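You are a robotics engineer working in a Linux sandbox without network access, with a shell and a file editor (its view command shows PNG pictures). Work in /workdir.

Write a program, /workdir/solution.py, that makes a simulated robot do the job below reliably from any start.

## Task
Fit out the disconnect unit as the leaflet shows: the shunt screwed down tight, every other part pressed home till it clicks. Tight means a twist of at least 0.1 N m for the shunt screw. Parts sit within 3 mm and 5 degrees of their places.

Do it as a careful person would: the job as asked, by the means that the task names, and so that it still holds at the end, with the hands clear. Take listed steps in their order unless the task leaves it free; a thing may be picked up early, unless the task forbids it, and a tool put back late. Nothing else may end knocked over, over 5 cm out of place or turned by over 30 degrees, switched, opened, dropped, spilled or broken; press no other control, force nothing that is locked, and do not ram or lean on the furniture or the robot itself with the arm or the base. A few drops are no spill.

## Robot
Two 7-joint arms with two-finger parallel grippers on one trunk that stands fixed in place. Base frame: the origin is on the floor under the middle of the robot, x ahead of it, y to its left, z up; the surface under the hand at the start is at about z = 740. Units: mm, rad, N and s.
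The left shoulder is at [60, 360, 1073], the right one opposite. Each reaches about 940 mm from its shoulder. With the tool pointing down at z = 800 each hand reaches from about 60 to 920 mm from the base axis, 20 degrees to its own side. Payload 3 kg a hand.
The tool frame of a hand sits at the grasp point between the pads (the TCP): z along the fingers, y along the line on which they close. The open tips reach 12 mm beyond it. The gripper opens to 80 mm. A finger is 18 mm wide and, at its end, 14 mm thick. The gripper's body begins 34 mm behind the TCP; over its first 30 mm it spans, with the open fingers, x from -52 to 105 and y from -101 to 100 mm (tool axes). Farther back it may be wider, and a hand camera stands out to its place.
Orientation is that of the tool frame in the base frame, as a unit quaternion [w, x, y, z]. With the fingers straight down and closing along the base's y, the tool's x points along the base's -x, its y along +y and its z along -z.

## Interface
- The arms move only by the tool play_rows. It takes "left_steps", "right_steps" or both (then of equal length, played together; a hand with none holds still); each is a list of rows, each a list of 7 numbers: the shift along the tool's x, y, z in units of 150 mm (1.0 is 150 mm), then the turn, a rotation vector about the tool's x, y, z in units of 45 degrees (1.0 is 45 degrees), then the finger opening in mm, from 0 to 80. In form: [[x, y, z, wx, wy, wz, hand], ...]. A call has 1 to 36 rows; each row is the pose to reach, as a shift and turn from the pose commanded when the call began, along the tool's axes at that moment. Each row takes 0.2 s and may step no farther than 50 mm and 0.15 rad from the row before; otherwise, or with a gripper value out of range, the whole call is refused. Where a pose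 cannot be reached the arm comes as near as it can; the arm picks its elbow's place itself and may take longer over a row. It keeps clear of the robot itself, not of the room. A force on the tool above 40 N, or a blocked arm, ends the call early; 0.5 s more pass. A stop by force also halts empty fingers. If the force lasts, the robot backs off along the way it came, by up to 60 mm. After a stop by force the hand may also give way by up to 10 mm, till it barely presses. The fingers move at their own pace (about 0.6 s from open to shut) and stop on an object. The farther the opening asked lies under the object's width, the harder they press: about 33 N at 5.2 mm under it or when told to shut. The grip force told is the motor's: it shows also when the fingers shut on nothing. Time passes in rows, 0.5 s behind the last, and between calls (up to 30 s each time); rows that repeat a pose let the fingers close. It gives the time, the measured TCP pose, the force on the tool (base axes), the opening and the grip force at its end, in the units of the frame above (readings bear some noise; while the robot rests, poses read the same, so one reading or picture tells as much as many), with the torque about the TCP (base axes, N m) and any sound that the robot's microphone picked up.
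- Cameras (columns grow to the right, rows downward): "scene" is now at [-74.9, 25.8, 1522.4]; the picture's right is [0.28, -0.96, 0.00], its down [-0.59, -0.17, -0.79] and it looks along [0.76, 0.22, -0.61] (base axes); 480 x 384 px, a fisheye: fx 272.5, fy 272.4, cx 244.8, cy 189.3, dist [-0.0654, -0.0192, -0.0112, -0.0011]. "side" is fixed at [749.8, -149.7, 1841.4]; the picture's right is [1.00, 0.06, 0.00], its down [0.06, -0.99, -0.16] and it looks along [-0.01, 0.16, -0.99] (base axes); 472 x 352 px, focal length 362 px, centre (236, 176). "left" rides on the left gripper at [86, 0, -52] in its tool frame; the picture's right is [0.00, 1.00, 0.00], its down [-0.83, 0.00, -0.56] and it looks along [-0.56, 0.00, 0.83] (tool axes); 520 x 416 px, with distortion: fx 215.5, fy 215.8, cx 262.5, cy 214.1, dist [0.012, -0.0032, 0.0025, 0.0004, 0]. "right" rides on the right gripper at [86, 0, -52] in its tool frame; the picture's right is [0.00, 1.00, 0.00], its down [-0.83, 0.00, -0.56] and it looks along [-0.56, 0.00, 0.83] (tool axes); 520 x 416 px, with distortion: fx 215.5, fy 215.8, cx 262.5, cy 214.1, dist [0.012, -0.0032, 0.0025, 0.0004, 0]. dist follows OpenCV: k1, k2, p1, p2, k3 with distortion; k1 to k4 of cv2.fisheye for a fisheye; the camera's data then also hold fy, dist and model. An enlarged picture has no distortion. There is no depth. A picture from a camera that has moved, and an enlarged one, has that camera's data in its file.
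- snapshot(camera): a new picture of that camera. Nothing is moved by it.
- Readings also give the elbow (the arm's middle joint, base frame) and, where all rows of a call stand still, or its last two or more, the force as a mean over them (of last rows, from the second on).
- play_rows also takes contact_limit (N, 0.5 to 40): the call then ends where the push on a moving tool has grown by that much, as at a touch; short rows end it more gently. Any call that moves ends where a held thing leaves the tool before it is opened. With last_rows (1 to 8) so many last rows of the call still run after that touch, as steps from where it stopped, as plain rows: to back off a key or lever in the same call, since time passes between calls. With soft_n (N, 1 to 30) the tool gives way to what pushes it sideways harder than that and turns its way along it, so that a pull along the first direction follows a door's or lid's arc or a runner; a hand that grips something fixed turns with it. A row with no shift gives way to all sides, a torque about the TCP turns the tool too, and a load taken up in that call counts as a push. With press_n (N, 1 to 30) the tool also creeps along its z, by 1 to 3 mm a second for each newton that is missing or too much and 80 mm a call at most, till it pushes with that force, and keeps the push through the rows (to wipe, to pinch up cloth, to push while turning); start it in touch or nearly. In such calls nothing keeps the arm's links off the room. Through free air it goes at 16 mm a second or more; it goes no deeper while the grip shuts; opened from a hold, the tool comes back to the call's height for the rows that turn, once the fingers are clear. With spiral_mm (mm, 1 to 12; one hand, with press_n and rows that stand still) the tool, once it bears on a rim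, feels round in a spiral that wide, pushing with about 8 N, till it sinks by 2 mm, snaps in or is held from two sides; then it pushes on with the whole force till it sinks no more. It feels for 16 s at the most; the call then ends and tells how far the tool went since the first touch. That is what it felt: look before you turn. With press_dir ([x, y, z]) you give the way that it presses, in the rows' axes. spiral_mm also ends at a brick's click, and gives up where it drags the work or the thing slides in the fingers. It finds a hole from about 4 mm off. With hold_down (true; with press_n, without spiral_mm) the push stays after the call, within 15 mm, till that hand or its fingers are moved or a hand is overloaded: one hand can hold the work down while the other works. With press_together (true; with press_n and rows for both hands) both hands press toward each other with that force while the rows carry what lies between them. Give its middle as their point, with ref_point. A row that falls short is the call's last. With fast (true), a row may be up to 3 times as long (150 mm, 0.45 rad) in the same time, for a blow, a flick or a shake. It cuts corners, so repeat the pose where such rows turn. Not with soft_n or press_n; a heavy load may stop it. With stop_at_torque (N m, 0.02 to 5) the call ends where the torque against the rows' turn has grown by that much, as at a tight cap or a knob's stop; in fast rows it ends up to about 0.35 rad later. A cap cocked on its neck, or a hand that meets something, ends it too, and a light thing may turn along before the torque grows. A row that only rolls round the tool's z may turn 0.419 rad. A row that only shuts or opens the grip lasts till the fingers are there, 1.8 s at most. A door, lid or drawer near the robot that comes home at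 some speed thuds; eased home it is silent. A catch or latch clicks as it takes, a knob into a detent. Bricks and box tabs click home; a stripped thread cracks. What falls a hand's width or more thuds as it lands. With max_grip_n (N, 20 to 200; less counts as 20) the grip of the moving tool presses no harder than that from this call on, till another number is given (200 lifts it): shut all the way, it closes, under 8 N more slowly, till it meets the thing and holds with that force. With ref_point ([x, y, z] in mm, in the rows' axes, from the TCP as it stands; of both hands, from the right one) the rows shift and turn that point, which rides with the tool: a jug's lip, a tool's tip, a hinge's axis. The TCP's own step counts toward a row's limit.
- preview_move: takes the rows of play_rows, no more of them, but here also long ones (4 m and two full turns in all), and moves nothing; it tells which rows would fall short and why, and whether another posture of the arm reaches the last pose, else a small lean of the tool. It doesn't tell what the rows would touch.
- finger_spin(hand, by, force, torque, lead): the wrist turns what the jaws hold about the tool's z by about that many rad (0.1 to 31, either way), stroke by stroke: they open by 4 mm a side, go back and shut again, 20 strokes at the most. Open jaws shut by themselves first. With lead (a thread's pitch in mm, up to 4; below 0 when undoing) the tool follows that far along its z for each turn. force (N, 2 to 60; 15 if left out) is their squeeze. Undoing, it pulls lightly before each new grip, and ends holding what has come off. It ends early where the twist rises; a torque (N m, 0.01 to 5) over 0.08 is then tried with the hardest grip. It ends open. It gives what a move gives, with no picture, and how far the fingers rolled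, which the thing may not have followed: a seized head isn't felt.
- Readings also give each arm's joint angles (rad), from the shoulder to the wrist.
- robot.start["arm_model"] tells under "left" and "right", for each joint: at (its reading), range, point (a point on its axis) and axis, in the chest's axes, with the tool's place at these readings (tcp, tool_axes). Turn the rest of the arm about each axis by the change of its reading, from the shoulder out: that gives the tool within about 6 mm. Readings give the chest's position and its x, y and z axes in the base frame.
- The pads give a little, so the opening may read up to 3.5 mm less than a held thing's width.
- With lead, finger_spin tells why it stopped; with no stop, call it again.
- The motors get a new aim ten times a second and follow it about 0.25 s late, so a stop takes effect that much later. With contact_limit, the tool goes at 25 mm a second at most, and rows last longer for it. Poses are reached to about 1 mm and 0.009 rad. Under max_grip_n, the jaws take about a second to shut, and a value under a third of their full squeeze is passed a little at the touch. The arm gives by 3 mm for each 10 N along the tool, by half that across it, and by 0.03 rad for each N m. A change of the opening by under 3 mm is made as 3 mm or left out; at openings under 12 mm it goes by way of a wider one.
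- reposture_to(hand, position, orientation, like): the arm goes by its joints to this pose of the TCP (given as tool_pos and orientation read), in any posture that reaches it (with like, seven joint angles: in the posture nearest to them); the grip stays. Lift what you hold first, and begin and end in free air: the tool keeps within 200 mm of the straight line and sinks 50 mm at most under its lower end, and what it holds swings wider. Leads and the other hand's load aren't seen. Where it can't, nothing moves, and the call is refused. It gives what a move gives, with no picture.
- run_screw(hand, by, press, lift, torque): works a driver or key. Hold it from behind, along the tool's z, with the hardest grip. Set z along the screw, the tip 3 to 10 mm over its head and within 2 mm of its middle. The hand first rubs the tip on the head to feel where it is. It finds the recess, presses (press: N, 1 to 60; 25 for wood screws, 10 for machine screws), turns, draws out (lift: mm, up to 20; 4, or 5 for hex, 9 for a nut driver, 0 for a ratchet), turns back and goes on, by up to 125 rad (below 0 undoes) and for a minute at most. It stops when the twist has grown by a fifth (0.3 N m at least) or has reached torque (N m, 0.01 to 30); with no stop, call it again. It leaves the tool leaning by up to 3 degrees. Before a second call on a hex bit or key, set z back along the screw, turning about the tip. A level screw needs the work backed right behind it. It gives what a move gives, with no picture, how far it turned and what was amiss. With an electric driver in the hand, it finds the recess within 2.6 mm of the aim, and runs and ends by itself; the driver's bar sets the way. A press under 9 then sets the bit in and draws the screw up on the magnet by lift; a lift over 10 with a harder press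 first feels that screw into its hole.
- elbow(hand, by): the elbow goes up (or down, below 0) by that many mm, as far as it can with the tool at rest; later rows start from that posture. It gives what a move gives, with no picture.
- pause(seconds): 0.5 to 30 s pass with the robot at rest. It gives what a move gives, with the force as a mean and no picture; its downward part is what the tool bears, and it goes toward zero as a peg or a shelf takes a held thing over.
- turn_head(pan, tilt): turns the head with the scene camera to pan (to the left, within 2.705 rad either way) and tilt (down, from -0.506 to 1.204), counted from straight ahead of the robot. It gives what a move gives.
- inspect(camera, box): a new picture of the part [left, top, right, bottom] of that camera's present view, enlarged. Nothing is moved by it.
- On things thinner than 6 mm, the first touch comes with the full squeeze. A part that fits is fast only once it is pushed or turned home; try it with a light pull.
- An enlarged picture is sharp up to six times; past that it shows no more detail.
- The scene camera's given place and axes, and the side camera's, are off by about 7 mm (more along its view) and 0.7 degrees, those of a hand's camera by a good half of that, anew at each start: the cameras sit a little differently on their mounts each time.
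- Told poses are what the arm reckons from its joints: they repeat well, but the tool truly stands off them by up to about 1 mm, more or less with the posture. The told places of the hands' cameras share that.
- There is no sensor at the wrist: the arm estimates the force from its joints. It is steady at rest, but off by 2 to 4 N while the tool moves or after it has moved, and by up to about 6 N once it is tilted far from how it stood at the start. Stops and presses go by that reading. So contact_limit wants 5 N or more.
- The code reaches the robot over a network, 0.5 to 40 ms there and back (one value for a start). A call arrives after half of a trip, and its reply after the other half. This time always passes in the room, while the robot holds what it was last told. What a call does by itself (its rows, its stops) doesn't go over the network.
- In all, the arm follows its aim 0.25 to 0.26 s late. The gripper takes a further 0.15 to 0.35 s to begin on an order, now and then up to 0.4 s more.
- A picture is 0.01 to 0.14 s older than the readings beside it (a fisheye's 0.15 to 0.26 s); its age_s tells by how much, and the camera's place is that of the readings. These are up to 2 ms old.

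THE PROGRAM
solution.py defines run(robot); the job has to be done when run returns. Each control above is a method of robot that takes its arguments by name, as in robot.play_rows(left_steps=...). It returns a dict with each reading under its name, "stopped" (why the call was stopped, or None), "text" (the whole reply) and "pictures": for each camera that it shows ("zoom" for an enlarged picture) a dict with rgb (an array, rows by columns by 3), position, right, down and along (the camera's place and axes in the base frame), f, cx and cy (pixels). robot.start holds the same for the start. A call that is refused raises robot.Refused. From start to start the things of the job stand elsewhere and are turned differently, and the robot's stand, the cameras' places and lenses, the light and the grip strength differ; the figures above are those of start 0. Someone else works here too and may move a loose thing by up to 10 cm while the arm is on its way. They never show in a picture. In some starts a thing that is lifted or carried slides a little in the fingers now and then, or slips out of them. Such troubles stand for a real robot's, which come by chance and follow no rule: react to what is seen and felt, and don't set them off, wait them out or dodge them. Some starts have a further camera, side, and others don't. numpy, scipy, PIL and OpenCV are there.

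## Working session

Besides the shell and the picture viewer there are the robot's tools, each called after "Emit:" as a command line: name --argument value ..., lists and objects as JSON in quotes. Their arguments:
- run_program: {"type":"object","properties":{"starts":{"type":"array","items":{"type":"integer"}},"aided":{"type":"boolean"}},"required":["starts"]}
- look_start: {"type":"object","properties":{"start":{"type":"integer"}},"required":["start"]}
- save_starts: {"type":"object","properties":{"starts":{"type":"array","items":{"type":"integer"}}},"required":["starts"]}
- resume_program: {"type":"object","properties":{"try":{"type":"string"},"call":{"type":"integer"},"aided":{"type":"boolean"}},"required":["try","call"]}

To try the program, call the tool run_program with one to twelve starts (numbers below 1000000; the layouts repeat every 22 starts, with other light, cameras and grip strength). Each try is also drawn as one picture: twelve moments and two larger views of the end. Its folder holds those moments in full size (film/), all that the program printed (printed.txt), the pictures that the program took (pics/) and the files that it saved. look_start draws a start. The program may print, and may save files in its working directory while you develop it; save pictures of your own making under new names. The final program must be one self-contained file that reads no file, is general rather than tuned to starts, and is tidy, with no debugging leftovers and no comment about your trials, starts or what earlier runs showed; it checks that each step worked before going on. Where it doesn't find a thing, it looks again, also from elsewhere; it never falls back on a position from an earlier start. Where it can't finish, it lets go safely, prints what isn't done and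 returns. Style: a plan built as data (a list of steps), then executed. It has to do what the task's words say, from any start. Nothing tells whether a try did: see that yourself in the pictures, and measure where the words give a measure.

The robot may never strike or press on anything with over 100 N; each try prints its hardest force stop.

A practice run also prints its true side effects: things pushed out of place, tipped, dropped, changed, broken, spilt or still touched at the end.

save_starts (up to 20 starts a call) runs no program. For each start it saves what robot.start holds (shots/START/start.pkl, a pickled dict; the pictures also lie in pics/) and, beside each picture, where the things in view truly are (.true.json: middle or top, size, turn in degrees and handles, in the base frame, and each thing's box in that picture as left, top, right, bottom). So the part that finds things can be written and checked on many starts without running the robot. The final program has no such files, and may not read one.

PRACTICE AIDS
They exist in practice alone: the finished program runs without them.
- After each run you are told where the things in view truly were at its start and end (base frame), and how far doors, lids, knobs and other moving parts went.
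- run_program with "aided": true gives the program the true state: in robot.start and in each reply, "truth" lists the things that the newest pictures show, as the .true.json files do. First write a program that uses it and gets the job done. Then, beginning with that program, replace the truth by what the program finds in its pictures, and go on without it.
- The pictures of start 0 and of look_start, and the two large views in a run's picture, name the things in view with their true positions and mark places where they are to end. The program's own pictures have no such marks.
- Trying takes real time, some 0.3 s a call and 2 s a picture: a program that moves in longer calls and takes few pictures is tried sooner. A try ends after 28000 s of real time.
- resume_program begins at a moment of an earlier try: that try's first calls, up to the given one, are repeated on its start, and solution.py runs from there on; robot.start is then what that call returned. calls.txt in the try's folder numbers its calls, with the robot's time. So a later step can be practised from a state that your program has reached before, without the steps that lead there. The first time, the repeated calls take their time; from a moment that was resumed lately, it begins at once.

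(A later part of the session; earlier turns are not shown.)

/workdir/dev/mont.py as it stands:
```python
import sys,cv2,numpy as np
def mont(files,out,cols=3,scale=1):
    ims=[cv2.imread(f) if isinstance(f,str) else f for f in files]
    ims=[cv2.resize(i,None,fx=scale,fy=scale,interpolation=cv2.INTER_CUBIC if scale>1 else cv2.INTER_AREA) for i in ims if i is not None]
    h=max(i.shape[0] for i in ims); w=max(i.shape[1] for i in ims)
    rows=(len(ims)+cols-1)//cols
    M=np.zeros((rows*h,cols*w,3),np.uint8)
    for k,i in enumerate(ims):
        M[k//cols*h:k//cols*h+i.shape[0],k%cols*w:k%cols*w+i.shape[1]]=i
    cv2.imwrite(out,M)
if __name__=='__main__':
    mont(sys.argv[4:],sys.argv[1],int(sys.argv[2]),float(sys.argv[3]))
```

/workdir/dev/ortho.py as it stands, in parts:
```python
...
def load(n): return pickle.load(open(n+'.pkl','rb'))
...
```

Emit:
run_program --starts '[248,249,250,251,252,253,254,255,256,257]'

```text
start 248: the program ran to its end; ended at 696 s after 408 calls; force stops 0; side effects: none; picture: runs/050_start248/film.png
truly, at the start (base frame, mm): copper shunt middle [850.0, -256.0, 750.0], turned -92.0 degrees; shunt screw middle [682.0, -349.0, 762.0], turned -95.0 degrees; shunt screw middle [680.0, -379.0, 762.0], turned -95.0 degrees; cartridge fuse middle [688.0, -288.0, 771.0], turned -95.0 degrees; precharge resistor middle [607.0, 78.0, 761.0], turned -122.0 degrees; precharge relay middle [706.0, 235.0, 765.0], turned -122.0 degrees; heater relay middle [680.0, 193.0, 765.0], turned -122.0 degrees; large blade fuse middle [654.0, 152.0, 763.0], turned -122.0 degrees; large blade fuse middle [636.0, 123.0, 763.0], turned -122.0 degrees; clear cover middle [849.0, 289.0, 776.0], turned -81.0 degrees;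 service plug middle [676.0, -425.0, 771.0], turned -95.0 degrees; fuse holder middle [682.0, -349.0, 755.0], turned -95.0 degrees; relay holder middle [654.0, 152.0, 749.0], turned -122.0 degrees; electric cross screwdriver middle [935.0, -354.0, 899.0], turned -94.0 degrees; way bar (green end pushed in: it drives in; red: o middle [930.0, -354.0, 848.0], slid to 5.0 (shut -5.0, open 5.0); electric cross screwdriver shaft middle [935.0, -354.0, 795.0], turned to -0.0 degrees (shut 0.0, open 360.0)
truly, at the end (base frame, mm): copper shunt middle [733.0, -55.0, 797.0], turned -90.0 degrees; shunt screw middle [733.0, -81.0, 791.0], turned -123.0 degrees; shunt screw middle [733.0, -29.0, 791.0], turned -169.0 degrees; cartridge fuse middle [770.0, -60.0, 793.0], turned -90.0 degrees; precharge resistor middle [807.0, -75.0, 790.0], turned 90.0 degrees; precharge relay middle [800.0, 38.0, 796.0], turned -90.0 degrees; heater relay middle [800.0, -8.0, 796.0], turned -90.0 degrees; large blade fuse middle [742.0, 42.0, 793.0], turned 90.0 degrees; large blade fuse middle [742.0, 12.0, 793.0], turned 90.0 degrees; clear cover middle [770.0, -50.0, 806.0], turned -90.0 degrees; service plug middle [769.0, -134.0, 826.0], turned -90.0 degrees; electric cross screwdriver middle [934.0, -352.0, 899.0], turned -95.0 degrees; way bar (green end pushed in: it drives in; red: o middle [929.0, -352.0, 848.0], slid to 5.0 (shut -5.0, open 5.0); fuse holder middle [682.0, -349.0, 755.0], turned -95.0 degrees; electric cross screwdriver shaft middle [935.0, -354.0, 795.0], turned to -3866.0 degrees (shut 0.0, open 360.0); tool block middle [935.0, -354.0, 775.0], turned -94.0 degrees
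truly, parts that move: way bar (green end pushed in: it drives in; red: o slides from -5 (shut) to 5 (open) mm: 5 at the start, 5 to 5 on the way, 5 at the end; electric cross screwdriver shaft turns from 0 (shut) to 360 (open) degrees: -0 at the start, -3866 to -0 on the way, -3866 at the end
The unit is fitted out.

start 249: the program ran to its end; ended at 750 s after 443 calls; force stops 0; side effects: none; picture: runs/050_start249/film.png
truly, at the start (base frame, mm): copper shunt middle [899.0, -178.0, 750.0], turned -75.0 degrees; shunt screw middle [658.0, -235.0, 762.0], turned -64.0 degrees; shunt screw middle [671.0, -262.0, 762.0], turned -64.0 degrees; cartridge fuse middle [631.0, -179.0, 771.0], turned -64.0 degrees; precharge resistor middle [716.0, 185.0, 761.0], turned -86.0 degrees; precharge relay middle [702.0, 370.0, 765.0], turned -86.0 degrees; heater relay middle [706.0, 320.0, 765.0], turned -86.0 degrees; large blade fuse middle [709.0, 272.0, 763.0], turned -86.0 degrees; large blade fuse middle [712.0, 239.0, 763.0], turned -86.0 degrees; clear cover middle [843.0, 243.0, 776.0], turned -80.0 degrees; service plug middle [691.0, -303.0, 771.0], turned -64.0 degrees; fuse holder middle [658.0, -235.0, 755.0], turned -64.0 degrees; electric cross screwdriver middle [873.0, -377.0, 899.0], turned -97.0 degrees; relay holder middle [709.0, 272.0, 749.0], turned -86.0 degrees; way bar (green end pushed in: it drives in; red: o middle [868.0, -376.0, 848.0], slid to 5.0 (shut -5.0, open 5.0); electric cross screwdriver shaft middle [874.0, -377.0, 795.0], turned to -0.0 degrees (shut 0.0, open 360.0)
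truly, at the end (base frame, mm): copper shunt middle [733.0, -55.0, 797.0], turned -90.0 degrees; shunt screw middle [733.0, -29.0, 791.0], turned -136.0 degrees; shunt screw middle [733.0, -81.0, 791.0], turned 44.0 degrees; cartridge fuse middle [770.0, -60.0, 793.0], turned -90.0 degrees; precharge resistor middle [807.0, -75.0, 790.0], turned -90.0 degrees; precharge relay middle [800.0, 38.0, 796.0], turned -90.0 degrees; heater relay middle [800.0, -8.0, 796.0], turned -90.0 degrees; large blade fuse middle [742.0, 42.0, 793.0], turned 90.0 degrees; large blade fuse middle [742.0, 12.0, 793.0], turned 90.0 degrees; clear cover middle [770.0, -50.0, 806.0], turned -90.0 degrees; service plug middle [769.0, -134.0, 826.0], turned 90.0 degrees; electric cross screwdriver middle [872.0, -377.0, 899.0], turned -97.0 degrees; way bar (green end pushed in: it drives in; red: o middle [868.0, -377.0, 848.0], slid to 5.0 (shut -5.0, open 5.0); electric cross screwdriver shaft middle [874.0, -377.0, 795.0], turned to -3875.4 degrees (shut 0.0, open 360.0); tool block middle [874.0, -377.0, 775.0], turned -97.0 degrees; relay holder middle [709.0, 272.0, 749.0], turned -86.0 degrees
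truly, parts that move: way bar (green end pushed in: it drives in; red: o slides from -5 (shut) to 5 (open) mm: 5 at the start, 5 to 5 on the way, 5 at the end; electric cross screwdriver shaft turns from 0 (shut) to 360 (open) degrees: -0 at the start, -3875.4 to -0 on the way, -3875.4 at the end
The unit is fitted out.

start 250: the program ran to its end; ended at 685 s after 429 calls; force stops 1, the hardest at 40 N; side effects: none; picture: runs/050_start250/film.png
truly, at the start (base frame, mm): copper shunt middle [869.0, -256.0, 750.0], turned -60.0 degrees; shunt screw middle [634.0, -314.0, 762.0], turned -112.0 degrees; shunt screw middle [623.0, -342.0, 762.0], turned -112.0 degrees; cartridge fuse middle [658.0, -257.0, 771.0], turned -112.0 degrees; precharge resistor middle [708.0, 174.0, 761.0], turned -89.0 degrees; precharge relay middle [706.0, 360.0, 765.0], turned -89.0 degrees; heater relay middle [706.0, 310.0, 765.0], turned -89.0 degrees; large blade fuse middle [707.0, 262.0, 763.0], turned -89.0 degrees; large blade fuse middle [708.0, 228.0, 763.0], turned -89.0 degrees; clear cover middle [850.0, 296.0, 776.0], turned -97.0 degrees; service plug middle [606.0, -385.0, 771.0], turned -112.0 degrees; relay holder middle [707.0, 262.0, 749.0], turned -89.0 degrees; fuse holder middle [634.0, -314.0, 755.0], turned -112.0 degrees; electric cross screwdriver middle [846.0, -372.0, 899.0], turned -106.0 degrees
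truly, at the end (base frame, mm): copper shunt middle [733.0, -55.0, 797.0], turned -90.0 degrees; shunt screw middle [733.0, -81.0, 791.0], turned -171.0 degrees; cartridge fuse middle [770.0, -60.0, 793.0], turned -90.0 degrees; precharge resistor middle [807.0, -75.0, 790.0], turned -90.0 degrees; precharge relay middle [800.0, 38.0, 796.0], turned -90.0 degrees; heater relay middle [800.0, -8.0, 796.0], turned -90.0 degrees; large blade fuse middle [742.0, 42.0, 793.0], turned -90.0 degrees; large blade fuse middle [742.0, 12.0, 793.0], turned -90.0 degrees; clear cover middle [770.0, -50.0, 806.0], turned -90.0 degrees; service plug middle [769.0, -134.0, 826.0], turned -90.0 degrees; electric cross screwdriver middle [850.0, -371.0, 899.0], turned -106.0 degrees; way bar (green end pushed in: it drives in; red: o middle [844.0, -370.0, 849.0], slid to 5.0 (shut -5.0, open 5.0); electric cross screwdriver shaft middle [848.0, -372.0, 795.0], turned to -3847.3 degrees (shut 0.0, open 360.0); tool block middle [847.0, -372.0, 775.0], turned -106.0 degrees; fuse holder middle [635.0, -315.0, 755.0], turned -112.0 degrees; relay holder middle [707.0, 262.0, 749.0], turned -89.0 degrees
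truly, parts that move: way bar (green end pushed in: it drives in; red: o slides from -5 (shut) to 5 (open) mm: 5 at the start, 5 to 5 on the way, 5 at the end; electric cross screwdriver shaft turns from 0 (shut) to 360 (open) degrees: -0 at the start, -3847.3 to -0 on the way, -3847.3 at the end
The unit is fitted out.

start 251: the program ran to its end; ended at 1011 s after 506 calls; force stops 0; side effects: none; picture: runs/050_start251/film.png
truly, at the start (base frame, mm): copper shunt middle [886.0, -268.0, 750.0], turned -90.0 degrees; shunt screw middle [647.0, -282.0, 762.0], turned -53.0 degrees; shunt screw middle [665.0, -306.0, 762.0], turned -53.0 degrees; cartridge fuse middle [610.0, -232.0, 771.0], turned -53.0 degrees; precharge resistor middle [663.0, 150.0, 761.0], turned -107.0 degrees; precharge relay middle [716.0, 328.0, 765.0], turned -107.0 degrees; heater relay middle [702.0, 280.0, 765.0], turned -107.0 degrees; large blade fuse middle [688.0, 234.0, 763.0], turned -107.0 degrees; large blade fuse middle [678.0, 202.0, 763.0], turned -107.0 degrees; clear cover middle [888.0, 263.0, 776.0], turned -94.0 degrees; service plug middle [692.0, -343.0, 771.0], turned -53.0 degrees; relay holder middle [688.0, 234.0, 749.0], turned -107.0 degrees; electric cross screwdriver middle [851.0, -399.0, 899.0], turned -111.0 degrees; fuse holder middle [647.0, -282.0, 755.0], turned -53.0 degrees; way bar (green end pushed in: it drives in; red: o middle [847.0, -397.0, 848.0], slid to 5.0 (shut -5.0, open 5.0); tool block middle [852.0, -399.0, 775.0], turned -111.0 degrees
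truly, at the end (base frame, mm): copper shunt middle [733.0, -55.0, 797.0], turned -90.0 degrees; shunt screw middle [733.0, -81.0, 791.0], turned -147.0 degrees; cartridge fuse middle [770.0, -60.0, 793.0], turned -90.0 degrees; precharge resistor middle [807.0, -75.0, 790.0], turned -90.0 degrees; precharge relay middle [800.0, 38.0, 797.0], turned -90.0 degrees; heater relay middle [800.0, -9.0, 797.0], turned -89.0 degrees; large blade fuse middle [742.0, 42.0, 793.0], turned -90.0 degrees; large blade fuse middle [742.0, 12.0, 793.0], turned -90.0 degrees; clear cover middle [770.0, -50.0, 806.0], turned -90.0 degrees; service plug middle [769.0, -134.0, 826.0], turned 90.0 degrees; electric cross screwdriver middle [849.0, -399.0, 899.0], turned -111.0 degrees; way bar (green end pushed in: it drives in; red: o middle [846.0, -398.0, 848.0], slid to 5.0 (shut -5.0, open 5.0); electric cross screwdriver shaft middle [852.0, -400.0, 795.0], turned to -3855.6 degrees (shut 0.0, open 360.0); tool block middle [852.0, -399.0, 775.0], turned -111.0 degrees; fuse holder middle [647.0, -282.0, 755.0], turned -53.0 degrees; relay holder middle [688.0, 236.0, 749.0], turned -107.0 degrees
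truly, parts that move: way bar (green end pushed in: it drives in; red: o slides from -5 (shut) to 5 (open) mm: 5 at the start, 5 to 5 on the way, 5 at the end; electric cross screwdriver shaft turns from 0 (shut) to 360 (open) degrees: -0 at the start, -3855.6 to -0 on the way, -3855.6 at the end
press the orange relay home: the left arm was stopped: stopped in row 7 (left hand): the held thing left the tool; the commanded pose is now the measured one
press the orange relay home: the right arm fell short of its goal
The unit is fitted out.

start 252: the program ran to its end; ended at 679 s after 394 calls; force stops 0; side effects: none; picture: runs/050_start252/film.png
truly, at the start (base frame, mm): copper shunt middle [795.0, -302.0, 750.0], turned -111.0 degrees; shunt screw middle [632.0, -254.0, 762.0], turned -58.0 degrees; shunt screw middle [647.0, -280.0, 762.0], turned -58.0 degrees; cartridge fuse middle [599.0, -201.0, 771.0], turned -58.0 degrees; precharge resistor middle [636.0, 60.0, 761.0], turned -97.0 degrees; precharge relay middle [658.0, 244.0, 765.0], turned -97.0 degrees; heater relay middle [652.0, 195.0, 765.0], turned -97.0 degrees; large blade fuse middle [647.0, 147.0, 763.0], turned -97.0 degrees; large blade fuse middle [642.0, 113.0, 763.0], turned -97.0 degrees; clear cover middle [787.0, 316.0, 776.0], turned -83.0 degrees; service plug middle [672.0, -319.0, 771.0], turned -58.0 degrees; relay holder middle [647.0, 147.0, 749.0], turned -97.0 degrees; fuse holder middle [632.0, -254.0, 755.0], turned -58.0 degrees
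truly, at the end (base frame, mm): copper shunt middle [733.0, -55.0, 797.0], turned -90.0 degrees; shunt screw middle [733.0, -29.0, 791.0], turned 155.0 degrees; shunt screw middle [733.0, -81.0, 791.0], turned -160.0 degrees; cartridge fuse middle [770.0, -60.0, 793.0], turned -90.0 degrees; precharge resistor middle [807.0, -75.0, 790.0], turned 90.0 degrees; precharge relay middle [800.0, 38.0, 796.0], turned -90.0 degrees; heater relay middle [800.0, -8.0, 797.0], turned -90.0 degrees; large blade fuse middle [742.0, 42.0, 793.0], turned -90.0 degrees; large blade fuse middle [742.0, 12.0, 793.0], turned -90.0 degrees; clear cover middle [770.0, -50.0, 806.0], turned -90.0 degrees; service plug middle [769.0, -134.0, 826.0], turned 90.0 degrees; electric cross screwdriver middle [946.0, -365.0, 899.0], turned -121.0 degrees; way bar (green end pushed in: it drives in; red: o middle [942.0, -362.0, 849.0], slid to 5.0 (shut -5.0, open 5.0); electric cross screwdriver shaft middle [946.0, -364.0, 795.0], turned to -3812.0 degrees (shut 0.0, open 360.0); tool block middle [945.0, -364.0, 775.0], turned -121.0 degrees; fuse holder middle [632.0, -254.0, 755.0], turned -58.0 degrees
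truly, parts that move: way bar (green end pushed in: it drives in; red: o slides from -5 (shut) to 5 (open) mm: 5 at the start, 5 to 5 on the way, 5 at the end; electric cross screwdriver shaft turns from 0 (shut) to 360 (open) degrees: -0 at the start, -3812 to -0 on the way, -3812 at the end
The unit is fitted out.

start 253: the program ran to its end; ended at 694 s after 447 calls; force stops 0; side effects: none; picture: runs/050_start253/film.png
truly, at the start (base frame, mm): copper shunt middle [838.0, -255.0, 750.0], turned -93.0 degrees; shunt screw middle [677.0, -348.0, 762.0], turned -101.0 degrees; shunt screw middle [671.0, -377.0, 762.0], turned -101.0 degrees; cartridge fuse middle [690.0, -287.0, 771.0], turned -101.0 degrees; precharge resistor middle [680.0, 151.0, 761.0], turned -77.0 degrees; precharge relay middle [640.0, 333.0, 765.0], turned -77.0 degrees; heater relay middle [651.0, 284.0, 765.0], turned -77.0 degrees; large blade fuse middle [661.0, 237.0, 763.0], turned -77.0 degrees; large blade fuse middle [669.0, 204.0, 763.0], turned -77.0 degrees; clear cover middle [833.0, 232.0, 776.0], turned -91.0 degrees; service plug middle [662.0, -422.0, 771.0], turned -101.0 degrees; fuse holder middle [677.0, -348.0, 755.0], turned -101.0 degrees; electric cross screwdriver middle [911.0, -369.0, 899.0], turned -102.0 degrees; relay holder middle [661.0, 237.0, 749.0], turned -77.0 degrees; way bar (green end pushed in: it drives in; red: o middle [907.0, -368.0, 848.0], slid to 5.0 (shut -5.0, open 5.0); electric cross screwdriver shaft middle [912.0, -369.0, 795.0], turned to -0.0 degrees (shut 0.0, open 360.0)
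truly, at the end (base frame, mm): copper shunt middle [733.0, -55.0, 797.0], turned -90.0 degrees; shunt screw middle [733.0, -81.0, 791.0], turned 158.0 degrees; cartridge fuse middle [770.0, -60.0, 793.0], turned -90.0 degrees; precharge resistor middle [807.0, -76.0, 790.0], turned -90.0 degrees; precharge relay middle [800.0, 38.0, 796.0], turned -90.0 degrees; heater relay middle [800.0, -8.0, 796.0], turned -90.0 degrees; large blade fuse middle [742.0, 42.0, 793.0], turned -90.0 degrees; large blade fuse middle [742.0, 12.0, 793.0], turned -90.0 degrees; clear cover middle [770.0, -50.0, 806.0], turned -90.0 degrees; service plug middle [769.0, -134.0, 826.0], turned -90.0 degrees; electric cross screwdriver middle [909.0, -368.0, 899.0], turned -101.0 degrees; way bar (green end pushed in: it drives in; red: o middle [906.0, -368.0, 848.0], slid to 5.0 (shut -5.0, open 5.0); fuse holder middle [677.0, -348.0, 755.0], turned -101.0 degrees; electric cross screwdriver shaft middle [912.0, -369.0, 795.0], turned to -3876.8 degrees (shut 0.0, open 360.0); tool block middle [912.0, -369.0, 775.0], turned -102.0 degrees; relay holder middle [662.0, 237.0, 749.0], turned -77.0 degrees
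truly, parts that move: way bar (green end pushed in: it drives in; red: o slides from -5 (shut) to 5 (open) mm: 5 at the start, 5 to 5 on the way, 5 at the end; electric cross screwdriver shaft turns from 0 (shut) to 360 (open) degrees: -0 at the start, -3876.8 to -0 on the way, -3876.8 at the end
The unit is fitted out.

start 254: the program ran to its end; ended at 5339 s after 1241 calls; force stops 1, the hardest at 43 N; side effects: none; picture: runs/050_start254/film.png
truly, at the start (base frame, mm): copper shunt middle [898.0, -273.0, 750.0], turned -70.0 degrees; shunt screw middle [638.0, -287.0, 762.0], turned -77.0 degrees; shunt screw middle [645.0, -316.0, 762.0], turned -77.0 degrees; cartridge fuse middle [625.0, -226.0, 771.0], turned -77.0 degrees; precharge resistor middle [631.0, 78.0, 761.0], turned -101.0 degrees; precharge relay middle [667.0, 261.0, 765.0], turned -101.0 degrees; heater relay middle [657.0, 212.0, 765.0], turned -101.0 degrees; large blade fuse middle [648.0, 164.0, 763.0], turned -101.0 degrees; large blade fuse middle [641.0, 131.0, 763.0], turned -101.0 degrees; clear cover middle [796.0, 235.0, 776.0], turned -79.0 degrees; service plug middle [655.0, -361.0, 771.0], turned -77.0 degrees; fuse holder middle [638.0, -287.0, 755.0], turned -77.0 degrees; relay holder middle [648.0, 164.0, 749.0], turned -101.0 degrees; electric cross screwdriver middle [855.0, -410.0, 899.0], turned -114.0 degrees; way bar (green end pushed in: it drives in; red: o middle [850.0, -408.0, 848.0], slid to 5.0 (shut -5.0, open 5.0); electric cross screwdriver shaft middle [855.0, -410.0, 795.0], turned to -0.0 degrees (shut 0.0, open 360.0)
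truly, at the end (base frame, mm): copper shunt middle [733.0, -55.0, 797.0], turned -90.0 degrees; shunt screw middle [733.0, -29.0, 791.0], turned -133.0 degrees; shunt screw middle [733.0, -81.0, 791.0], turned -164.0 degrees; cartridge fuse middle [770.0, -60.0, 793.0], turned -90.0 degrees; precharge resistor middle [807.0, -75.0, 790.0], turned 90.0 degrees; precharge relay middle [800.0, 38.0, 796.0], turned -90.0 degrees; heater relay middle [800.0, -8.0, 796.0], turned -90.0 degrees; large blade fuse middle [742.0, 42.0, 793.0], turned -90.0 degrees; large blade fuse middle [742.0, 12.0, 793.0], turned -90.0 degrees; clear cover middle [770.0, -50.0, 806.0], turned -90.0 degrees; service plug middle [778.0, -120.0, 838.0], turned -101.0 degrees; electric cross screwdriver middle [852.0, -410.0, 899.0], turned -114.0 degrees; way bar (green end pushed in: it drives in; red: o middle [849.0, -408.0, 848.0], slid to 5.0 (shut -5.0, open 5.0); electric cross screwdriver shaft middle [855.0, -411.0, 795.0], turned to -3847.8 degrees (shut 0.0, open 360.0); tool block middle [855.0, -410.0, 775.0], turned -114.0 degrees; fuse holder middle [638.0, -287.0, 755.0], turned -78.0 degrees
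truly, parts that move: way bar (green end pushed in: it drives in; red: o slides from -5 (shut) to 5 (open) mm: 5 at the start, 5 to 5 on the way, 5 at the end; electric cross screwdriver shaft turns from 0 (shut) to 360 (open) degrees: -0 at the start, -3847.8 to -0 on the way, -3847.8 at the end
lay the shunt in its nest: the right arm was stopped: stopped in row 6 (right hand): the held thing left the tool; the commanded pose is now the measured one
press the service plug home: the right arm was stopped: stopped in row 14 (right hand): the held thing left the tool; the commanded pose is now the measured one
press the service plug home: the right arm fell short of its goal
press the service plug home: the service plug is not to be found
press the service plug home: no hand can get at the service plug
press the service plug home: no hand can get at the service plug
press the service plug home: no hand can get at the service plug
Not done: press the service plug home

start 255: the program ran to its end; ended at 1111 s after 597 calls; force stops 0; side effects: none; picture: runs/050_start255/film.png
truly, at the start (base frame, mm): copper shunt middle [873.0, -255.0, 750.0], turned -100.0 degrees; shunt screw middle [659.0, -272.0, 762.0], turned -87.0 degrees; shunt screw middle [660.0, -302.0, 762.0], turned -87.0 degrees; cartridge fuse middle [657.0, -210.0, 771.0], turned -87.0 degrees; precharge resistor middle [691.0, 177.0, 761.0], turned -58.0 degrees; precharge relay middle [592.0, 334.0, 765.0], turned -58.0 degrees; heater relay middle [619.0, 292.0, 765.0], turned -58.0 degrees; large blade fuse middle [644.0, 251.0, 763.0], turned -58.0 degrees; large blade fuse middle [662.0, 223.0, 763.0], turned -58.0 degrees; clear cover middle [864.0, 301.0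, 776.0], turned -87.0 degrees; service plug middle [662.0, -348.0, 771.0], turned -87.0 degrees; relay holder middle [644.0, 251.0, 749.0], turned -58.0 degrees; fuse holder middle [659.0, -272.0, 755.0], turned -87.0 degrees; electric cross screwdriver middle [880.0, -416.0, 899.0], turned -60.0 degrees; way bar (green end pushed in: it drives in; red: o middle [876.0, -418.0, 848.0], slid to 5.0 (shut -5.0, open 5.0); electric cross screwdriver shaft middle [881.0, -416.0, 795.0], turned to -0.0 degrees (shut 0.0, open 360.0)
truly, at the end (base frame, mm): copper shunt middle [733.0, -55.0, 797.0], turned -90.0 degrees; shunt screw middle [733.0, -81.0, 791.0], turned -158.0 degrees; cartridge fuse middle [770.0, -60.0, 793.0], turned -90.0 degrees; precharge resistor middle [807.0, -75.0, 790.0], turned -90.0 degrees; precharge relay middle [800.0, 38.0, 796.0], turned -90.0 degrees; heater relay middle [800.0, -8.0, 796.0], turned -90.0 degrees; large blade fuse middle [742.0, 42.0, 793.0], turned -90.0 degrees; large blade fuse middle [742.0, 12.0, 793.0], turned -90.0 degrees; clear cover middle [770.0, -50.0, 806.0], turned -90.0 degrees; service plug middle [769.0, -134.0, 826.0], turned -90.0 degrees; electric cross screwdriver middle [880.0, -418.0, 899.0], turned -61.0 degrees; way bar (green end pushed in: it drives in; red: o middle [876.0, -419.0, 848.0], slid to 5.0 (shut -5.0, open 5.0); tool block middle [881.0, -416.0, 775.0], turned -60.0 degrees; fuse holder middle [659.0, -272.0, 755.0], turned -87.0 degrees; relay holder middle [644.0, 252.0, 749.0], turned -58.0 degrees
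truly, parts that move: way bar (green end pushed in: it drives in; red: o slides from -5 (shut) to 5 (open) mm: 5 at the start, 5 to 5 on the way, 5 at the end; electric cross screwdriver shaft turns from 0 (shut) to 360 (open) degrees: -0 at the start, -3813.8 to -0 on the way, -3813.8 at the end
stand the second screw in the shunt: the right arm was stopped: stopped in row 3 (right hand): the held thing left the tool; the commanded pose is now the measured one
The unit is fitted out.

start 256: the program ran to its end; ended at 672 s after 395 calls; force stops 0; side effects: none; picture: runs/050_start256/film.png
truly, at the start (base frame, mm): copper shunt middle [858.0, -259.0, 750.0], turned -65.0 degrees; shunt screw middle [628.0, -330.0, 762.0], turned -69.0 degrees; shunt screw middle [639.0, -358.0, 762.0], turned -69.0 degrees; cartridge fuse middle [606.0, -273.0, 771.0], turned -69.0 degrees; precharge resistor middle [635.0, 178.0, 761.0], turned -85.0 degrees; precharge relay middle [618.0, 364.0, 765.0], turned -85.0 degrees; heater relay middle [622.0, 314.0, 765.0], turned -85.0 degrees; large blade fuse middle [627.0, 266.0, 763.0], turned -85.0 degrees; large blade fuse middle [630.0, 232.0, 763.0], turned -85.0 degrees; clear cover middle [870.0, 265.0, 776.0], turned -102.0 degrees; service plug middle [656.0, -401.0, 771.0], turned -69.0 degrees; relay holder middle [627.0, 266.0, 749.0], turned -85.0 degrees; fuse holder middle [628.0, -330.0, 755.0], turned -69.0 degrees
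truly, at the end (base frame, mm): copper shunt middle [733.0, -55.0, 797.0], turned -90.0 degrees; shunt screw middle [733.0, -81.0, 791.0], turned -125.0 degrees; cartridge fuse middle [770.0, -60.0, 793.0], turned -90.0 degrees; precharge resistor middle [807.0, -75.0, 790.0], turned -90.0 degrees; precharge relay middle [800.0, 38.0, 796.0], turned -90.0 degrees; heater relay middle [800.0, -8.0, 796.0], turned -91.0 degrees; large blade fuse middle [742.0, 42.0, 793.0], turned -90.0 degrees; large blade fuse middle [742.0, 12.0, 793.0], turned -90.0 degrees; clear cover middle [770.0, -50.0, 806.0], turned -90.0 degrees; service plug middle [769.0, -134.0, 826.0], turned 90.0 degrees; electric cross screwdriver middle [971.0, -374.0, 899.0], turned -66.0 degrees; way bar (green end pushed in: it drives in; red: o middle [967.0, -376.0, 849.0], slid to 5.0 (shut -5.0, open 5.0); fuse holder middle [628.0, -330.0, 755.0], turned -69.0 degrees; electric cross screwdriver shaft middle [971.0, -374.0, 795.0], turned to -3903.2 degrees (shut 0.0, open 360.0); relay holder middle [627.0, 266.0, 749.0], turned -85.0 degrees; tool block middle [971.0, -373.0, 775.0], turned -54.0 degrees
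truly, parts that move: way bar (green end pushed in: it drives in; red: o slides from -5 (shut) to 5 (open) mm: 5 at the start, 5 to 5 on the way, 5 at the end; electric cross screwdriver shaft turns from 0 (shut) to 360 (open) degrees: -0 at the start, -3903.2 to -0 on the way, -3903.2 at the end
The unit is fitted out.

start 257: the program ran to its end; ended at 737 s after 441 calls; force stops 0; side effects: none; picture: runs/050_start257/film.png
truly, at the start (base frame, mm): copper shunt middle [846.0, -297.0, 750.0], turned -69.0 degrees; shunt screw middle [762.0, -357.0, 762.0], turned -81.0 degrees; shunt screw middle [766.0, -386.0, 762.0], turned -81.0 degrees; cartridge fuse middle [752.0, -296.0, 771.0], turned -81.0 degrees; precharge resistor middle [751.0, 148.0, 761.0], turned -95.0 degrees; precharge relay middle [769.0, 333.0, 765.0], turned -95.0 degrees; heater relay middle [764.0, 284.0, 765.0], turned -95.0 degrees; large blade fuse middle [760.0, 236.0, 763.0], turned -95.0 degrees; large blade fuse middle [756.0, 202.0, 763.0], turned -95.0 degrees; clear cover middle [946.0, 269.0, 776.0], turned -57.0 degrees; service plug middle [774.0, -432.0, 771.0], turned -81.0 degrees; relay holder middle [760.0, 236.0, 749.0], turned -95.0 degrees
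truly, at the end (base frame, mm): copper shunt middle [733.0, -56.0, 797.0], turned 90.0 degrees; shunt screw middle [733.0, -29.0, 791.0], turned -18.0 degrees; shunt screw middle [733.0, -81.0, 791.0], turned -14.0 degrees; cartridge fuse middle [770.0, -60.0, 793.0], turned -90.0 degrees; precharge resistor middle [807.0, -75.0, 790.0], turned -90.0 degrees; precharge relay middle [800.0, 38.0, 796.0], turned -90.0 degrees; heater relay middle [800.0, -8.0, 796.0], turned -90.0 degrees; large blade fuse middle [742.0, 42.0, 793.0], turned -90.0 degrees; large blade fuse middle [742.0, 12.0, 793.0], turned -90.0 degrees; clear cover middle [770.0, -50.0, 806.0], turned -90.0 degrees; service plug middle [770.0, -134.0, 826.0], turned -90.0 degrees; electric cross screwdriver middle [864.0, -431.0, 899.0], turned -90.0 degrees; way bar (green end pushed in: it drives in; red: o middle [861.0, -431.0, 848.0], slid to 5.0 (shut -5.0, open 5.0); electric cross screwdriver shaft middle [867.0, -431.0, 795.0], turned to -3804.4 degrees (shut 0.0, open 360.0); tool block middle [868.0, -431.0, 775.0], turned -90.0 degrees; fuse holder middle [762.0, -357.0, 755.0], turned -81.0 degrees
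truly, parts that move: way bar (green end pushed in: it drives in; red: o slides from -5 (shut) to 5 (open) mm: 5 at the start, 5 to 5 on the way, 5 at the end; electric cross screwdriver shaft turns from 0 (shut) to 360 (open) degrees: -0 at the start, -3804.4 to -0 on the way, -3804.4 at the end
The unit is fitted out.
```

```bash
cd /workdir && md5sum solution.py runs/050_start254/solution.py; ls runs/050_start254/pics | wc -l; ls runs/050_start254/pics | tail -4; ls runs/050_start254/film | tr '\n' ' '
```

```text
cb83b897c6fa8ac39aa79679270d394e  solution.py
cb83b897c6fa8ac39aa79679270d394e  runs/050_start254/solution.py
1138
991_zoom.json
991_zoom.png
994_zoom.json
994_zoom.png
00_0s.png 01_92s.png 02_213s.png 03_454s.png 04_882s.png 05_1286s.png 06_1773s.png 07_2199s.png 08_3030s.png 09_4168s.png 10_4626s.png 11_5339s.png 
```

View /workdir/runs/050_start254/film.png

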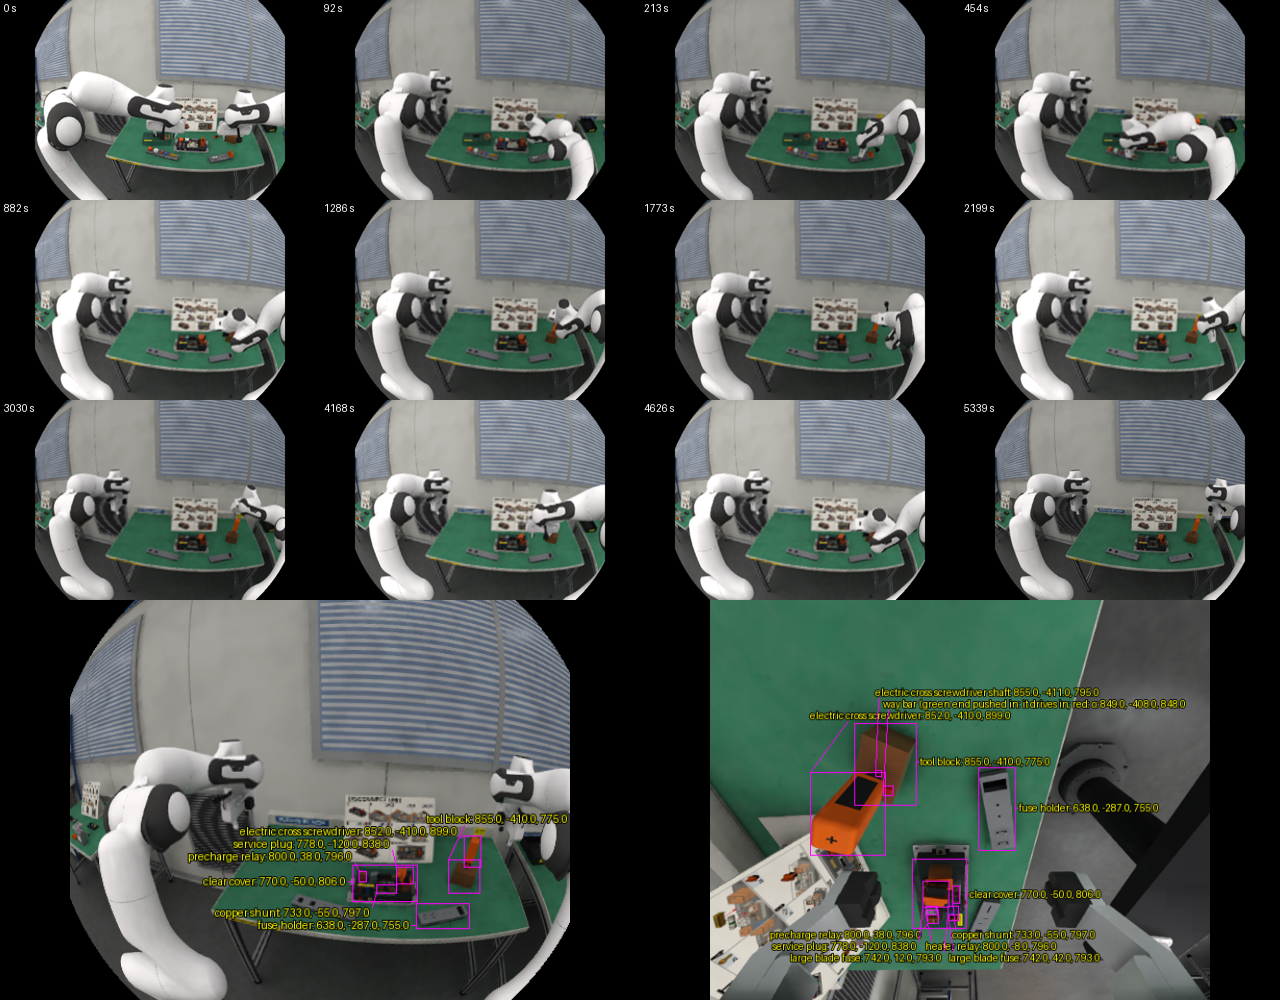

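```bash
cd /workdir && python3 - <<'E'
import json,glob,os,numpy as np
R='runs/050_start254'
fs=sorted(glob.glob(R+'/pics/*_zoom.json'),key=lambda f:int(os.path.basename(f).split('_')[0]))
sel=[]
for f in fs:
    n=int(os.path.basename(f).split('_')[0]); d=json.load(open(f))
    p,a=np.array(d['position']),np.array(d['along']); t=np.array([778,-120,838])-p; z=t@a
    u=d['f']*(t@np.array(d['right']))/z+d['cx']; v=d['f']*(t@np.array(d['down']))/z+d['cy']
    if n>440 and z>0 and 130<u<390 and 100<v<320 and d['f']/z>2.2: sel.append((n,round(d['f']/z,1)))
print(len(sel),sel[:60])
pick=[sel[int(i)][0] for i in np.linspace(0,len(sel)-1,8)]
print(pick)
os.system('python3 dev/mont.py /tmp/m254.png 4 0.7 '+' '.join(f'{R}/pics/{n:03d}_zoom.png' for n in pick))
E
```

```text
97 [(473, np.float64(4.4)), (474, np.float64(4.1)), (475, np.float64(5.0)), (476, np.float64(4.9)), (477, np.float64(4.9)), (479, np.float64(4.0)), (529, np.float64(3.9)), (570, np.float64(3.6)), (571, np.float64(3.7)), (572, np.float64(3.7)), (573, np.float64(3.6)), (574, np.float64(3.7)), (592, np.float64(3.8)), (593, np.float64(3.7)), (594, np.float64(3.7)), (595, np.float64(3.7)), (596, np.float64(3.5)), (598, np.float64(3.8)), (617, np.float64(4.5)), (618, np.float64(4.4)), (619, np.float64(4.8)), (621, np.float64(4.7)), (622, np.float64(4.8)), (623, np.float64(4.8)), (647, np.float64(3.8)), (686, np.float64(3.6)), (687, np.float64(3.7)), (688, np.float64(3.7)), (689, np.float64(3.7)), (690, np.float64(3.7)), (692, np.float64(3.7)), (714, np.float64(3.7)), (715, np.float64(3.5)), (716, np.float64(3.7)), (717, np.float64(3.8)), (719, np.float64(4.1)), (748, np.float64(3.8)), (749, np.float64(4.1)), (766, np.float64(3.5)), (790, np.float64(3.5)), (792, np.float64(3.6)), (793, np.float64(3.6)), (794, np.float64(3.2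)), (798, np.float64(4.2)), (800, np.float64(4.2)), (801, np.float64(4.2)), (803, np.float64(3.6)), (847, np.float64(4.5)), (848, np.float64(4.1)), (849, np.float64(4.8)), (850, np.float64(4.1)), (851, np.float64(4.1)), (852, np.float64(4.8)), (896, np.float64(3.8)), (938, np.float64(3.6)), (939, np.float64(3.7)), (940, np.float64(3.6)), (941, np.float64(3.7)), (942, np.float64(3.7)), (943, np.float64(3.6))]
[473, 593, 688, 793, 938, 1018, 1163, 1288]
```

View /tmp/m254.png

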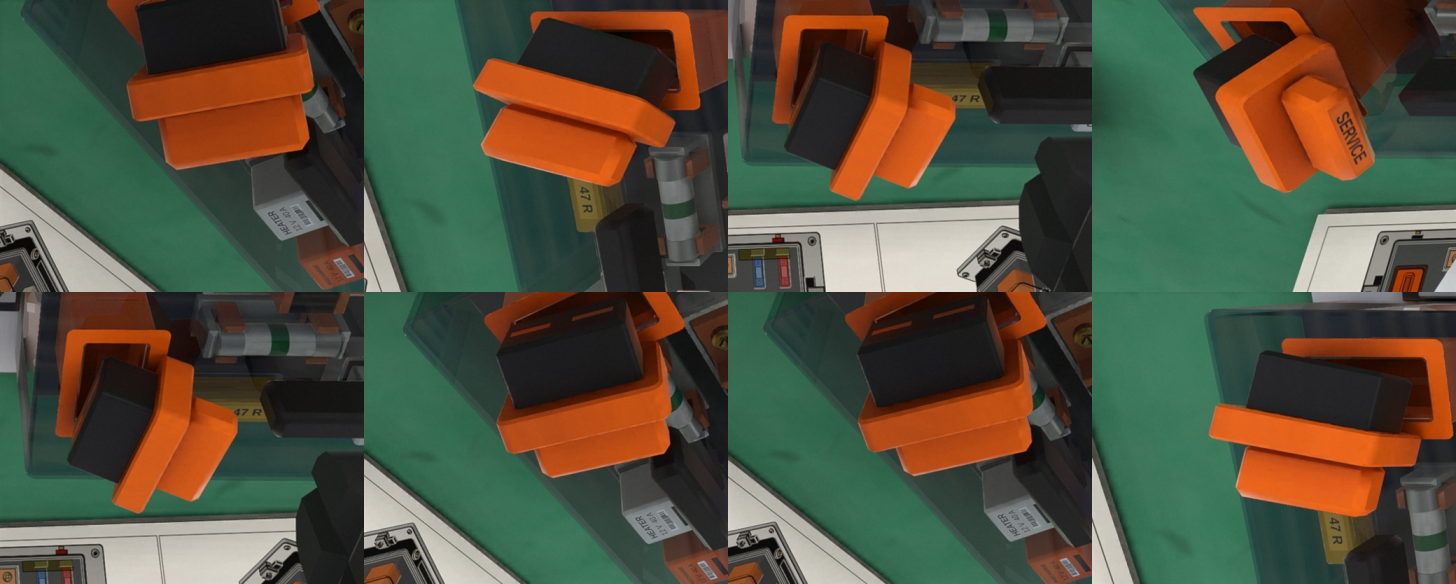

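```bash
cd /workdir && cat src/3b_grasps.py | sed -n 1,140p; sed -n 25,60p dev/h.py | cut -c1-260; python3 - <<'E'
import json,glob,os,numpy as np
R='runs/050_start254'
fs=sorted(glob.glob(R+'/pics/*_zoom.json'),key=lambda f:int(os.path.basename(f).split('_')[0]))
for f in fs:
    n=int(os.path.basename(f).split('_')[0]); d=json.load(open(f))
    if n<60 and d['f']<260 or 455<n<500: print(n,round(d['f']),[round(x) for x in d['position']],np.round(d['along'],2).tolist())
E
```

```text
# ---------------------------------------------------------------- grasps

TAKE_GAP, LEAVE_GAP = 9.0, 4.0      # how much wider than a thing the jaws are when they come and go
# A way to hold a thing: its pose in the tool frame, its width between the jaws, and how awkward it is.
Grasp = namedtuple("Grasp", "hold width cost")


def hold_at(grip, flip, tilt, higher=0.0, back=0.0):
    return inv(shift(*grip.point) @ shift(z=higher) @ pointing(grip.yaw + flip, tilt) @ shift(z=-PAD_DEPTH - back))


def flips(kind):
    return (0, 180) if kind.symmetry > 180 else (0,)


def by_cost(grasps):
    return sorted((grasp for grasp in grasps if grasp.cost < np.inf), key=lambda grasp: grasp.cost)


@functools.cache
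def grasps_of(name):
    """The ways to hold a thing from above, the easiest first."""
    kind = kind_of(name)
    return by_cost(Grasp(hold_at(grip, flip, tilt, higher), grip.width, min(2 * rank, 5) + abs(tilt) / 9 + higher / 2)
                   for rank, grip in enumerate(kind.grips) for flip in flips(kind)
                   for tilt in range(-75, 76, 3) for higher in (0, 2, 4))


@functools.cache
def pinches_of(name):
    """The ways to hold a thing from the side or from below, the easiest first."""
    kind, boxes = kind_of(name), boxes_of(kind_of(name).solids)

    def rated(grip, flip, tilt, back):
        hold = hold_at(grip, flip, tilt, back=back)
        fingers, body = (box_gap(carry(inv(hold), points), boxes) for points in hand_points(grip.width + TAKE_GAP))
        pad = [(x, grip.width / 2 - 1.5, z) for x in (-5, 0, 5) for z in (0, 3, 6)]
        cost = abs(abs(tilt) - 90) / 20 + back / 2 + max(0, 16 - body) / 4
        return Grasp(hold, grip.width, cost if fingers > 1 and body > 6 and box_gap(carry(inv(hold), pad), boxes) < 0 else np.inf)

    ways = itertools.product(kind.pinches, flips(kind), range(-180, 180, 10), (0, 2, 4, 5, 6, 7, 8, 10, 13, 16))
    return by_cost(itertools.starmap(rated, ways))


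def skin(solids):
    """Points all over the solids."""
    points, spacing = [], norm(np.ptp(corners_of(solids), axis=0)) / 26
    for solid in solids:
        if np.ptp(solid.corners, axis=0).all():
            boxed, faces = surface_points(boxes_of([solid]), spacing), ConvexHull(solid.corners).equations
            points += [solid.corners, boxed[(boxed @ faces[:, :3].T + faces[:, 3]).max(1) < 0.2]]
    return np.vstack(points)


def rough_pinches(name, pose):
    """The ways to pinch a thing from above as it lies, across whatever part of its body comes between the pads."""
    skins = [carry(pose, skin(solids)) for solids in (kind_of(name).solids, kind_of(name).body())]
    for yaw, tilt, aside in itertools.product(range(0, 360, 15), (0, 15, -15, 35), (0, 5, -5, 10, -10, 18, -18)):
        axes = shift(*skins[1].mean(0)) @ pointing(yaw, tilt) @ shift(x=aside)
        whole, body = (points[abs(points[:, 0]) < FINGER_END[0]] for points in (carry(inv(axes), each) for each in skins))
        for depth in (5, 7, 9.5, 12, 16) if len(whole) and len(body) else ():
            tips = max(whole[:, 2].min(), body[:, 2].min()) + depth
            reached, gripped = whole[whole[:, 2] < tips], body[body[:, 2] < tips - 2]
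            low, high = reached[:, 1].min(), reached[:, 1].max()
            one, other = gripped[gripped[:, 1] < low + 0.6, ::2], gripped[gripped[:, 1] > high - 0.6, ::2]
            if 4 < high - low < 68 and len(one) and len(other):
                skew = norm(np.max([one.min(0) - other.max(0), other.min(0) - one.max(0), (0, 0)], axis=0)) / (high - low)
                tool = axes @ shift(0, (low + high) / 2, tips - FINGER_END[2])
                if skew < 0.45:
                    yield Grasp(inv(tool) @ pose, high - low, abs(aside) / 5 + abs(tilt) / 20 + 20 / depth + 10 * skew)


def choose(name, grasps, *surcharges):
    """The cheapest of the grasps once the surcharges are added, or None. The first surcharge also picks the thing's likeness."""
    best, least, turns = None, np.inf, kind_of(name).likenesses()
    for grasp in itertools.takewhile(lambda grasp: grasp.cost < least, grasps):
        twins = [grasp._replace(hold=grasp.hold @ inv(alike)) for alike in turns]
        more, twin = min(((surcharges[0](twin), twin) for twin in twins), key=lambda pair: pair[0])
        cost = grasp.cost + more
        for surcharge in surcharges[1:]:
            cost += surcharge(twin) if cost < least else 0
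        if cost < least:
            best, least = twin._replace(cost=cost), cost
    return best


def cost_of(grasp):
    return grasp.cost if grasp else np.inf


def crowding(first, second):
    """How tight it is for two hands to hold a thing by these grasps, and for each to come and go; infinite if they can't."""
    cost = 0.0
    for back, (fixed, moving) in itertools.product((0, 20, 50), ((first, second), (second, first))):
        into, boxes = fixed.hold @ inv(moving.hold) @ shift(z=-back), hand_boxes(fixed.width)
        for points, least in zip(hand_points(moving.width + TAKE_GAP), (2.5, 6)):
            gap = box_gap(carry(into, points), boxes)
            if gap < least:
                return np.inf
            cost = max(cost, least + 3 - gap)
    return cost
        sight,pose=keep; cv2.imwrite(n+'.jpg',drawn(sight,pose,k=1.5))
        p=sight.picture
        pickle.dump(dict(image=np.clip(p.image+.5,0,255).astype(np.uint8),focal=p.focal,centre=p.centre,tool=p.tool,opening=p.opening,mount=p.arm.mount,side=p.arm.side,pose=pose,screens=sight.screens,what=t),open(n+'.pkl','wb'))
    open('trace.txt','a').write(t+'\n')
    if SPY is None or SPY.verbose: print(t)
def save_state(bench,tag):
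    st={k:v for k,v in bench.__dict__.items() if k not in('robot','arms')}
    st['arms']={s:{k:v for k,v in a.__dict__.items() if k not in('robot',)} for s,a in bench.arms.items()}
    st['n']=SPY.n
    pickle.dump(st,open('state_%s.pkl'%tag,'wb')); log('STATE',tag,'call',SPY.n,'t',SPY.t)
def load_state(robot,path):
    st=pickle.load(open(path,'rb')); b=Bench.__new__(Bench); SPY.n=st.pop('n'); arms=st.pop('arms'); b.__dict__.update(st); b.handled=b.handled if isinstance(b.handled,dict) else {n:b.poses.get(n,np.eye(4)) for n in b.handled}; b.__dict__.setdefault('fallen',s
    for s,d in arms.items():
        a=Arm.__new__(Arm); a.__dict__.update(d); a.__dict__.setdefault('cast',np.ones(3)); a.robot=robot; b.arms[s]=a
    return b
def spy(robot,verbose=True):
    global SPY
    SPY=Spy(robot); SPY.verbose=verbose; return SPY
5 217 [677, -233, 1110] [0.07, 0.0, -1.0]
28 217 [781, -49, 954] [-0.07, 0.0, -1.0]
30 217 [767, -177, 896] [0.0, 0.76, -0.65]
33 217 [645, -46, 903] [0.72, -0.0, -0.69]
37 217 [677, 227, 1110] [0.07, -0.0, -1.0]
46 217 [783, -53, 955] [-0.07, -0.0, -1.0]
49 217 [772, 79, 896] [-0.0, -0.76, -0.65]
51 217 [647, -51, 903] [0.72, -0.0, -0.69]
456 455 [740, -343, 902] [-0.55, -0.13, -0.83]
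458 455 [740, -343, 902] [-0.55, -0.13, -0.83]
465 358 [839, -134, 1014] [-0.24, -0.0, -0.97]
466 796 [840, -134, 1014] [-0.24, -0.0, -0.97]
467 856 [840, -134, 1014] [-0.24, -0.0, -0.97]
468 821 [840, -134, 1014] [-0.24, -0.0, -0.97]
469 856 [840, -134, 1014] [-0.24, -0.0, -0.97]
472 358 [704, -255, 987] [0.24, 0.42, -0.87]
473 892 [704, -255, 987] [0.24, 0.42, -0.87]
474 844 [704, -255, 987] [0.24, 0.42, -0.87]
475 1030 [704, -255, 987] [0.24, 0.42, -0.87]
476 1002 [704, -255, 987] [0.24, 0.42, -0.87]
477 1002 [704, -255, 987] [0.24, 0.42, -0.87]
479 826 [704, -255, 987] [0.24, 0.42, -0.87]
482 656 [835, -10, 978] [0.01, -0.0, -1.0]
485 656 [887, 19, 971] [-0.21, -0.12, -0.97]
487 217 [676, -229, 1112] [0.07, 0.0, -1.0]
488 1025 [676, -229, 1112] [0.07, 0.0, -1.0]
490 812 [676, -229, 1112] [0.07, 0.0, -1.0]
491 1145 [676, -229, 1112] [0.07, 0.0, -1.0]
492 1285 [676, -229, 1112] [0.07, 0.0, -1.0]
493 1034 [676, -229, 1112] [0.07, 0.0, -1.0]
494 1012 [676, -229, 1112] [0.07, 0.0, -1.0]
498 491 [918, -570, 954] [0.27, -0.01, -0.96]
```

```bash
cd /workdir && awk '{printf "%s:%d:%s ",$1,$2,substr($4,1,2)}' runs/050_start254/calls.txt | tr ' ' '\n' | sed -n '425,500p' | tr '\n' ' '; ls runs/047_start238 | grep state | tr '\n' ' '; ls runs/043_start232 | grep state | tr '\n' ' '
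```

```text
425:748:in 426:753:in 427:758:in 428:761:in 429:771:pl 430:771:in 431:784:in 432:794:in 433:801:in 434:810:in 435:821:in 436:830:in 437:840:pr 438:845:pl 439:845:in 440:845:pr 441:847:pl 442:847:in 443:852:pl 444:852:in 445:882:in 446:892:in 447:904:in 448:911:in 449:926:in 450:942:in 451:954:pr 452:960:pl 453:960:in 454:961:pr 455:964:pl 456:964:in 457:979:pr 458:984:pl 459:984:in 460:1007:pr 461:1010:pl 462:1010:in 463:1018:pr 464:1021:pl 465:1021:in 466:1035:pl 467:1040:pl 468:1041:pl 469:1044:re 470:1045:pl 471:1050:pl 472:1051:pl 473:1051:in 474:1081:in 475:1087:in 476:1099:in 477:1113:in 478:1118:in 479:1122:in 480:1135:pl 481:1135:in 482:1154:in 483:1158:in 484:1166:in 485:1169:in 486:1176:in 487:1183:in 488:1190:pr 489:1194:pl 490:1195:pl 491:1196:pl 492:1196:in 493:1205:pr 494:1208:pl 495:1208:in 496:1220:pl 497:1224:pl 498:1224:pl 499:1228:re 500:1229:pl state_0.pkl state_1.pkl state_10.pkl state_11.pkl state_12.pkl state_13.pkl state_14.pkl state_15.pkl state_16.pkl state_2.pkl state_3.pkl state_4.pkl state_5.pkl state_6.pkl state_7.pkl state_8.pkl state_9.pkl state_0.pkl state_1.pkl state_10.pkl state_11.pkl state_12.pkl state_13.pkl state_14.pkl state_15.pkl state_2.pkl state_3.pkl state_4.pkl state_5.pkl state_6.pkl state_7.pkl state_8.pkl state_9.pkl state_t1.pkl 
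```

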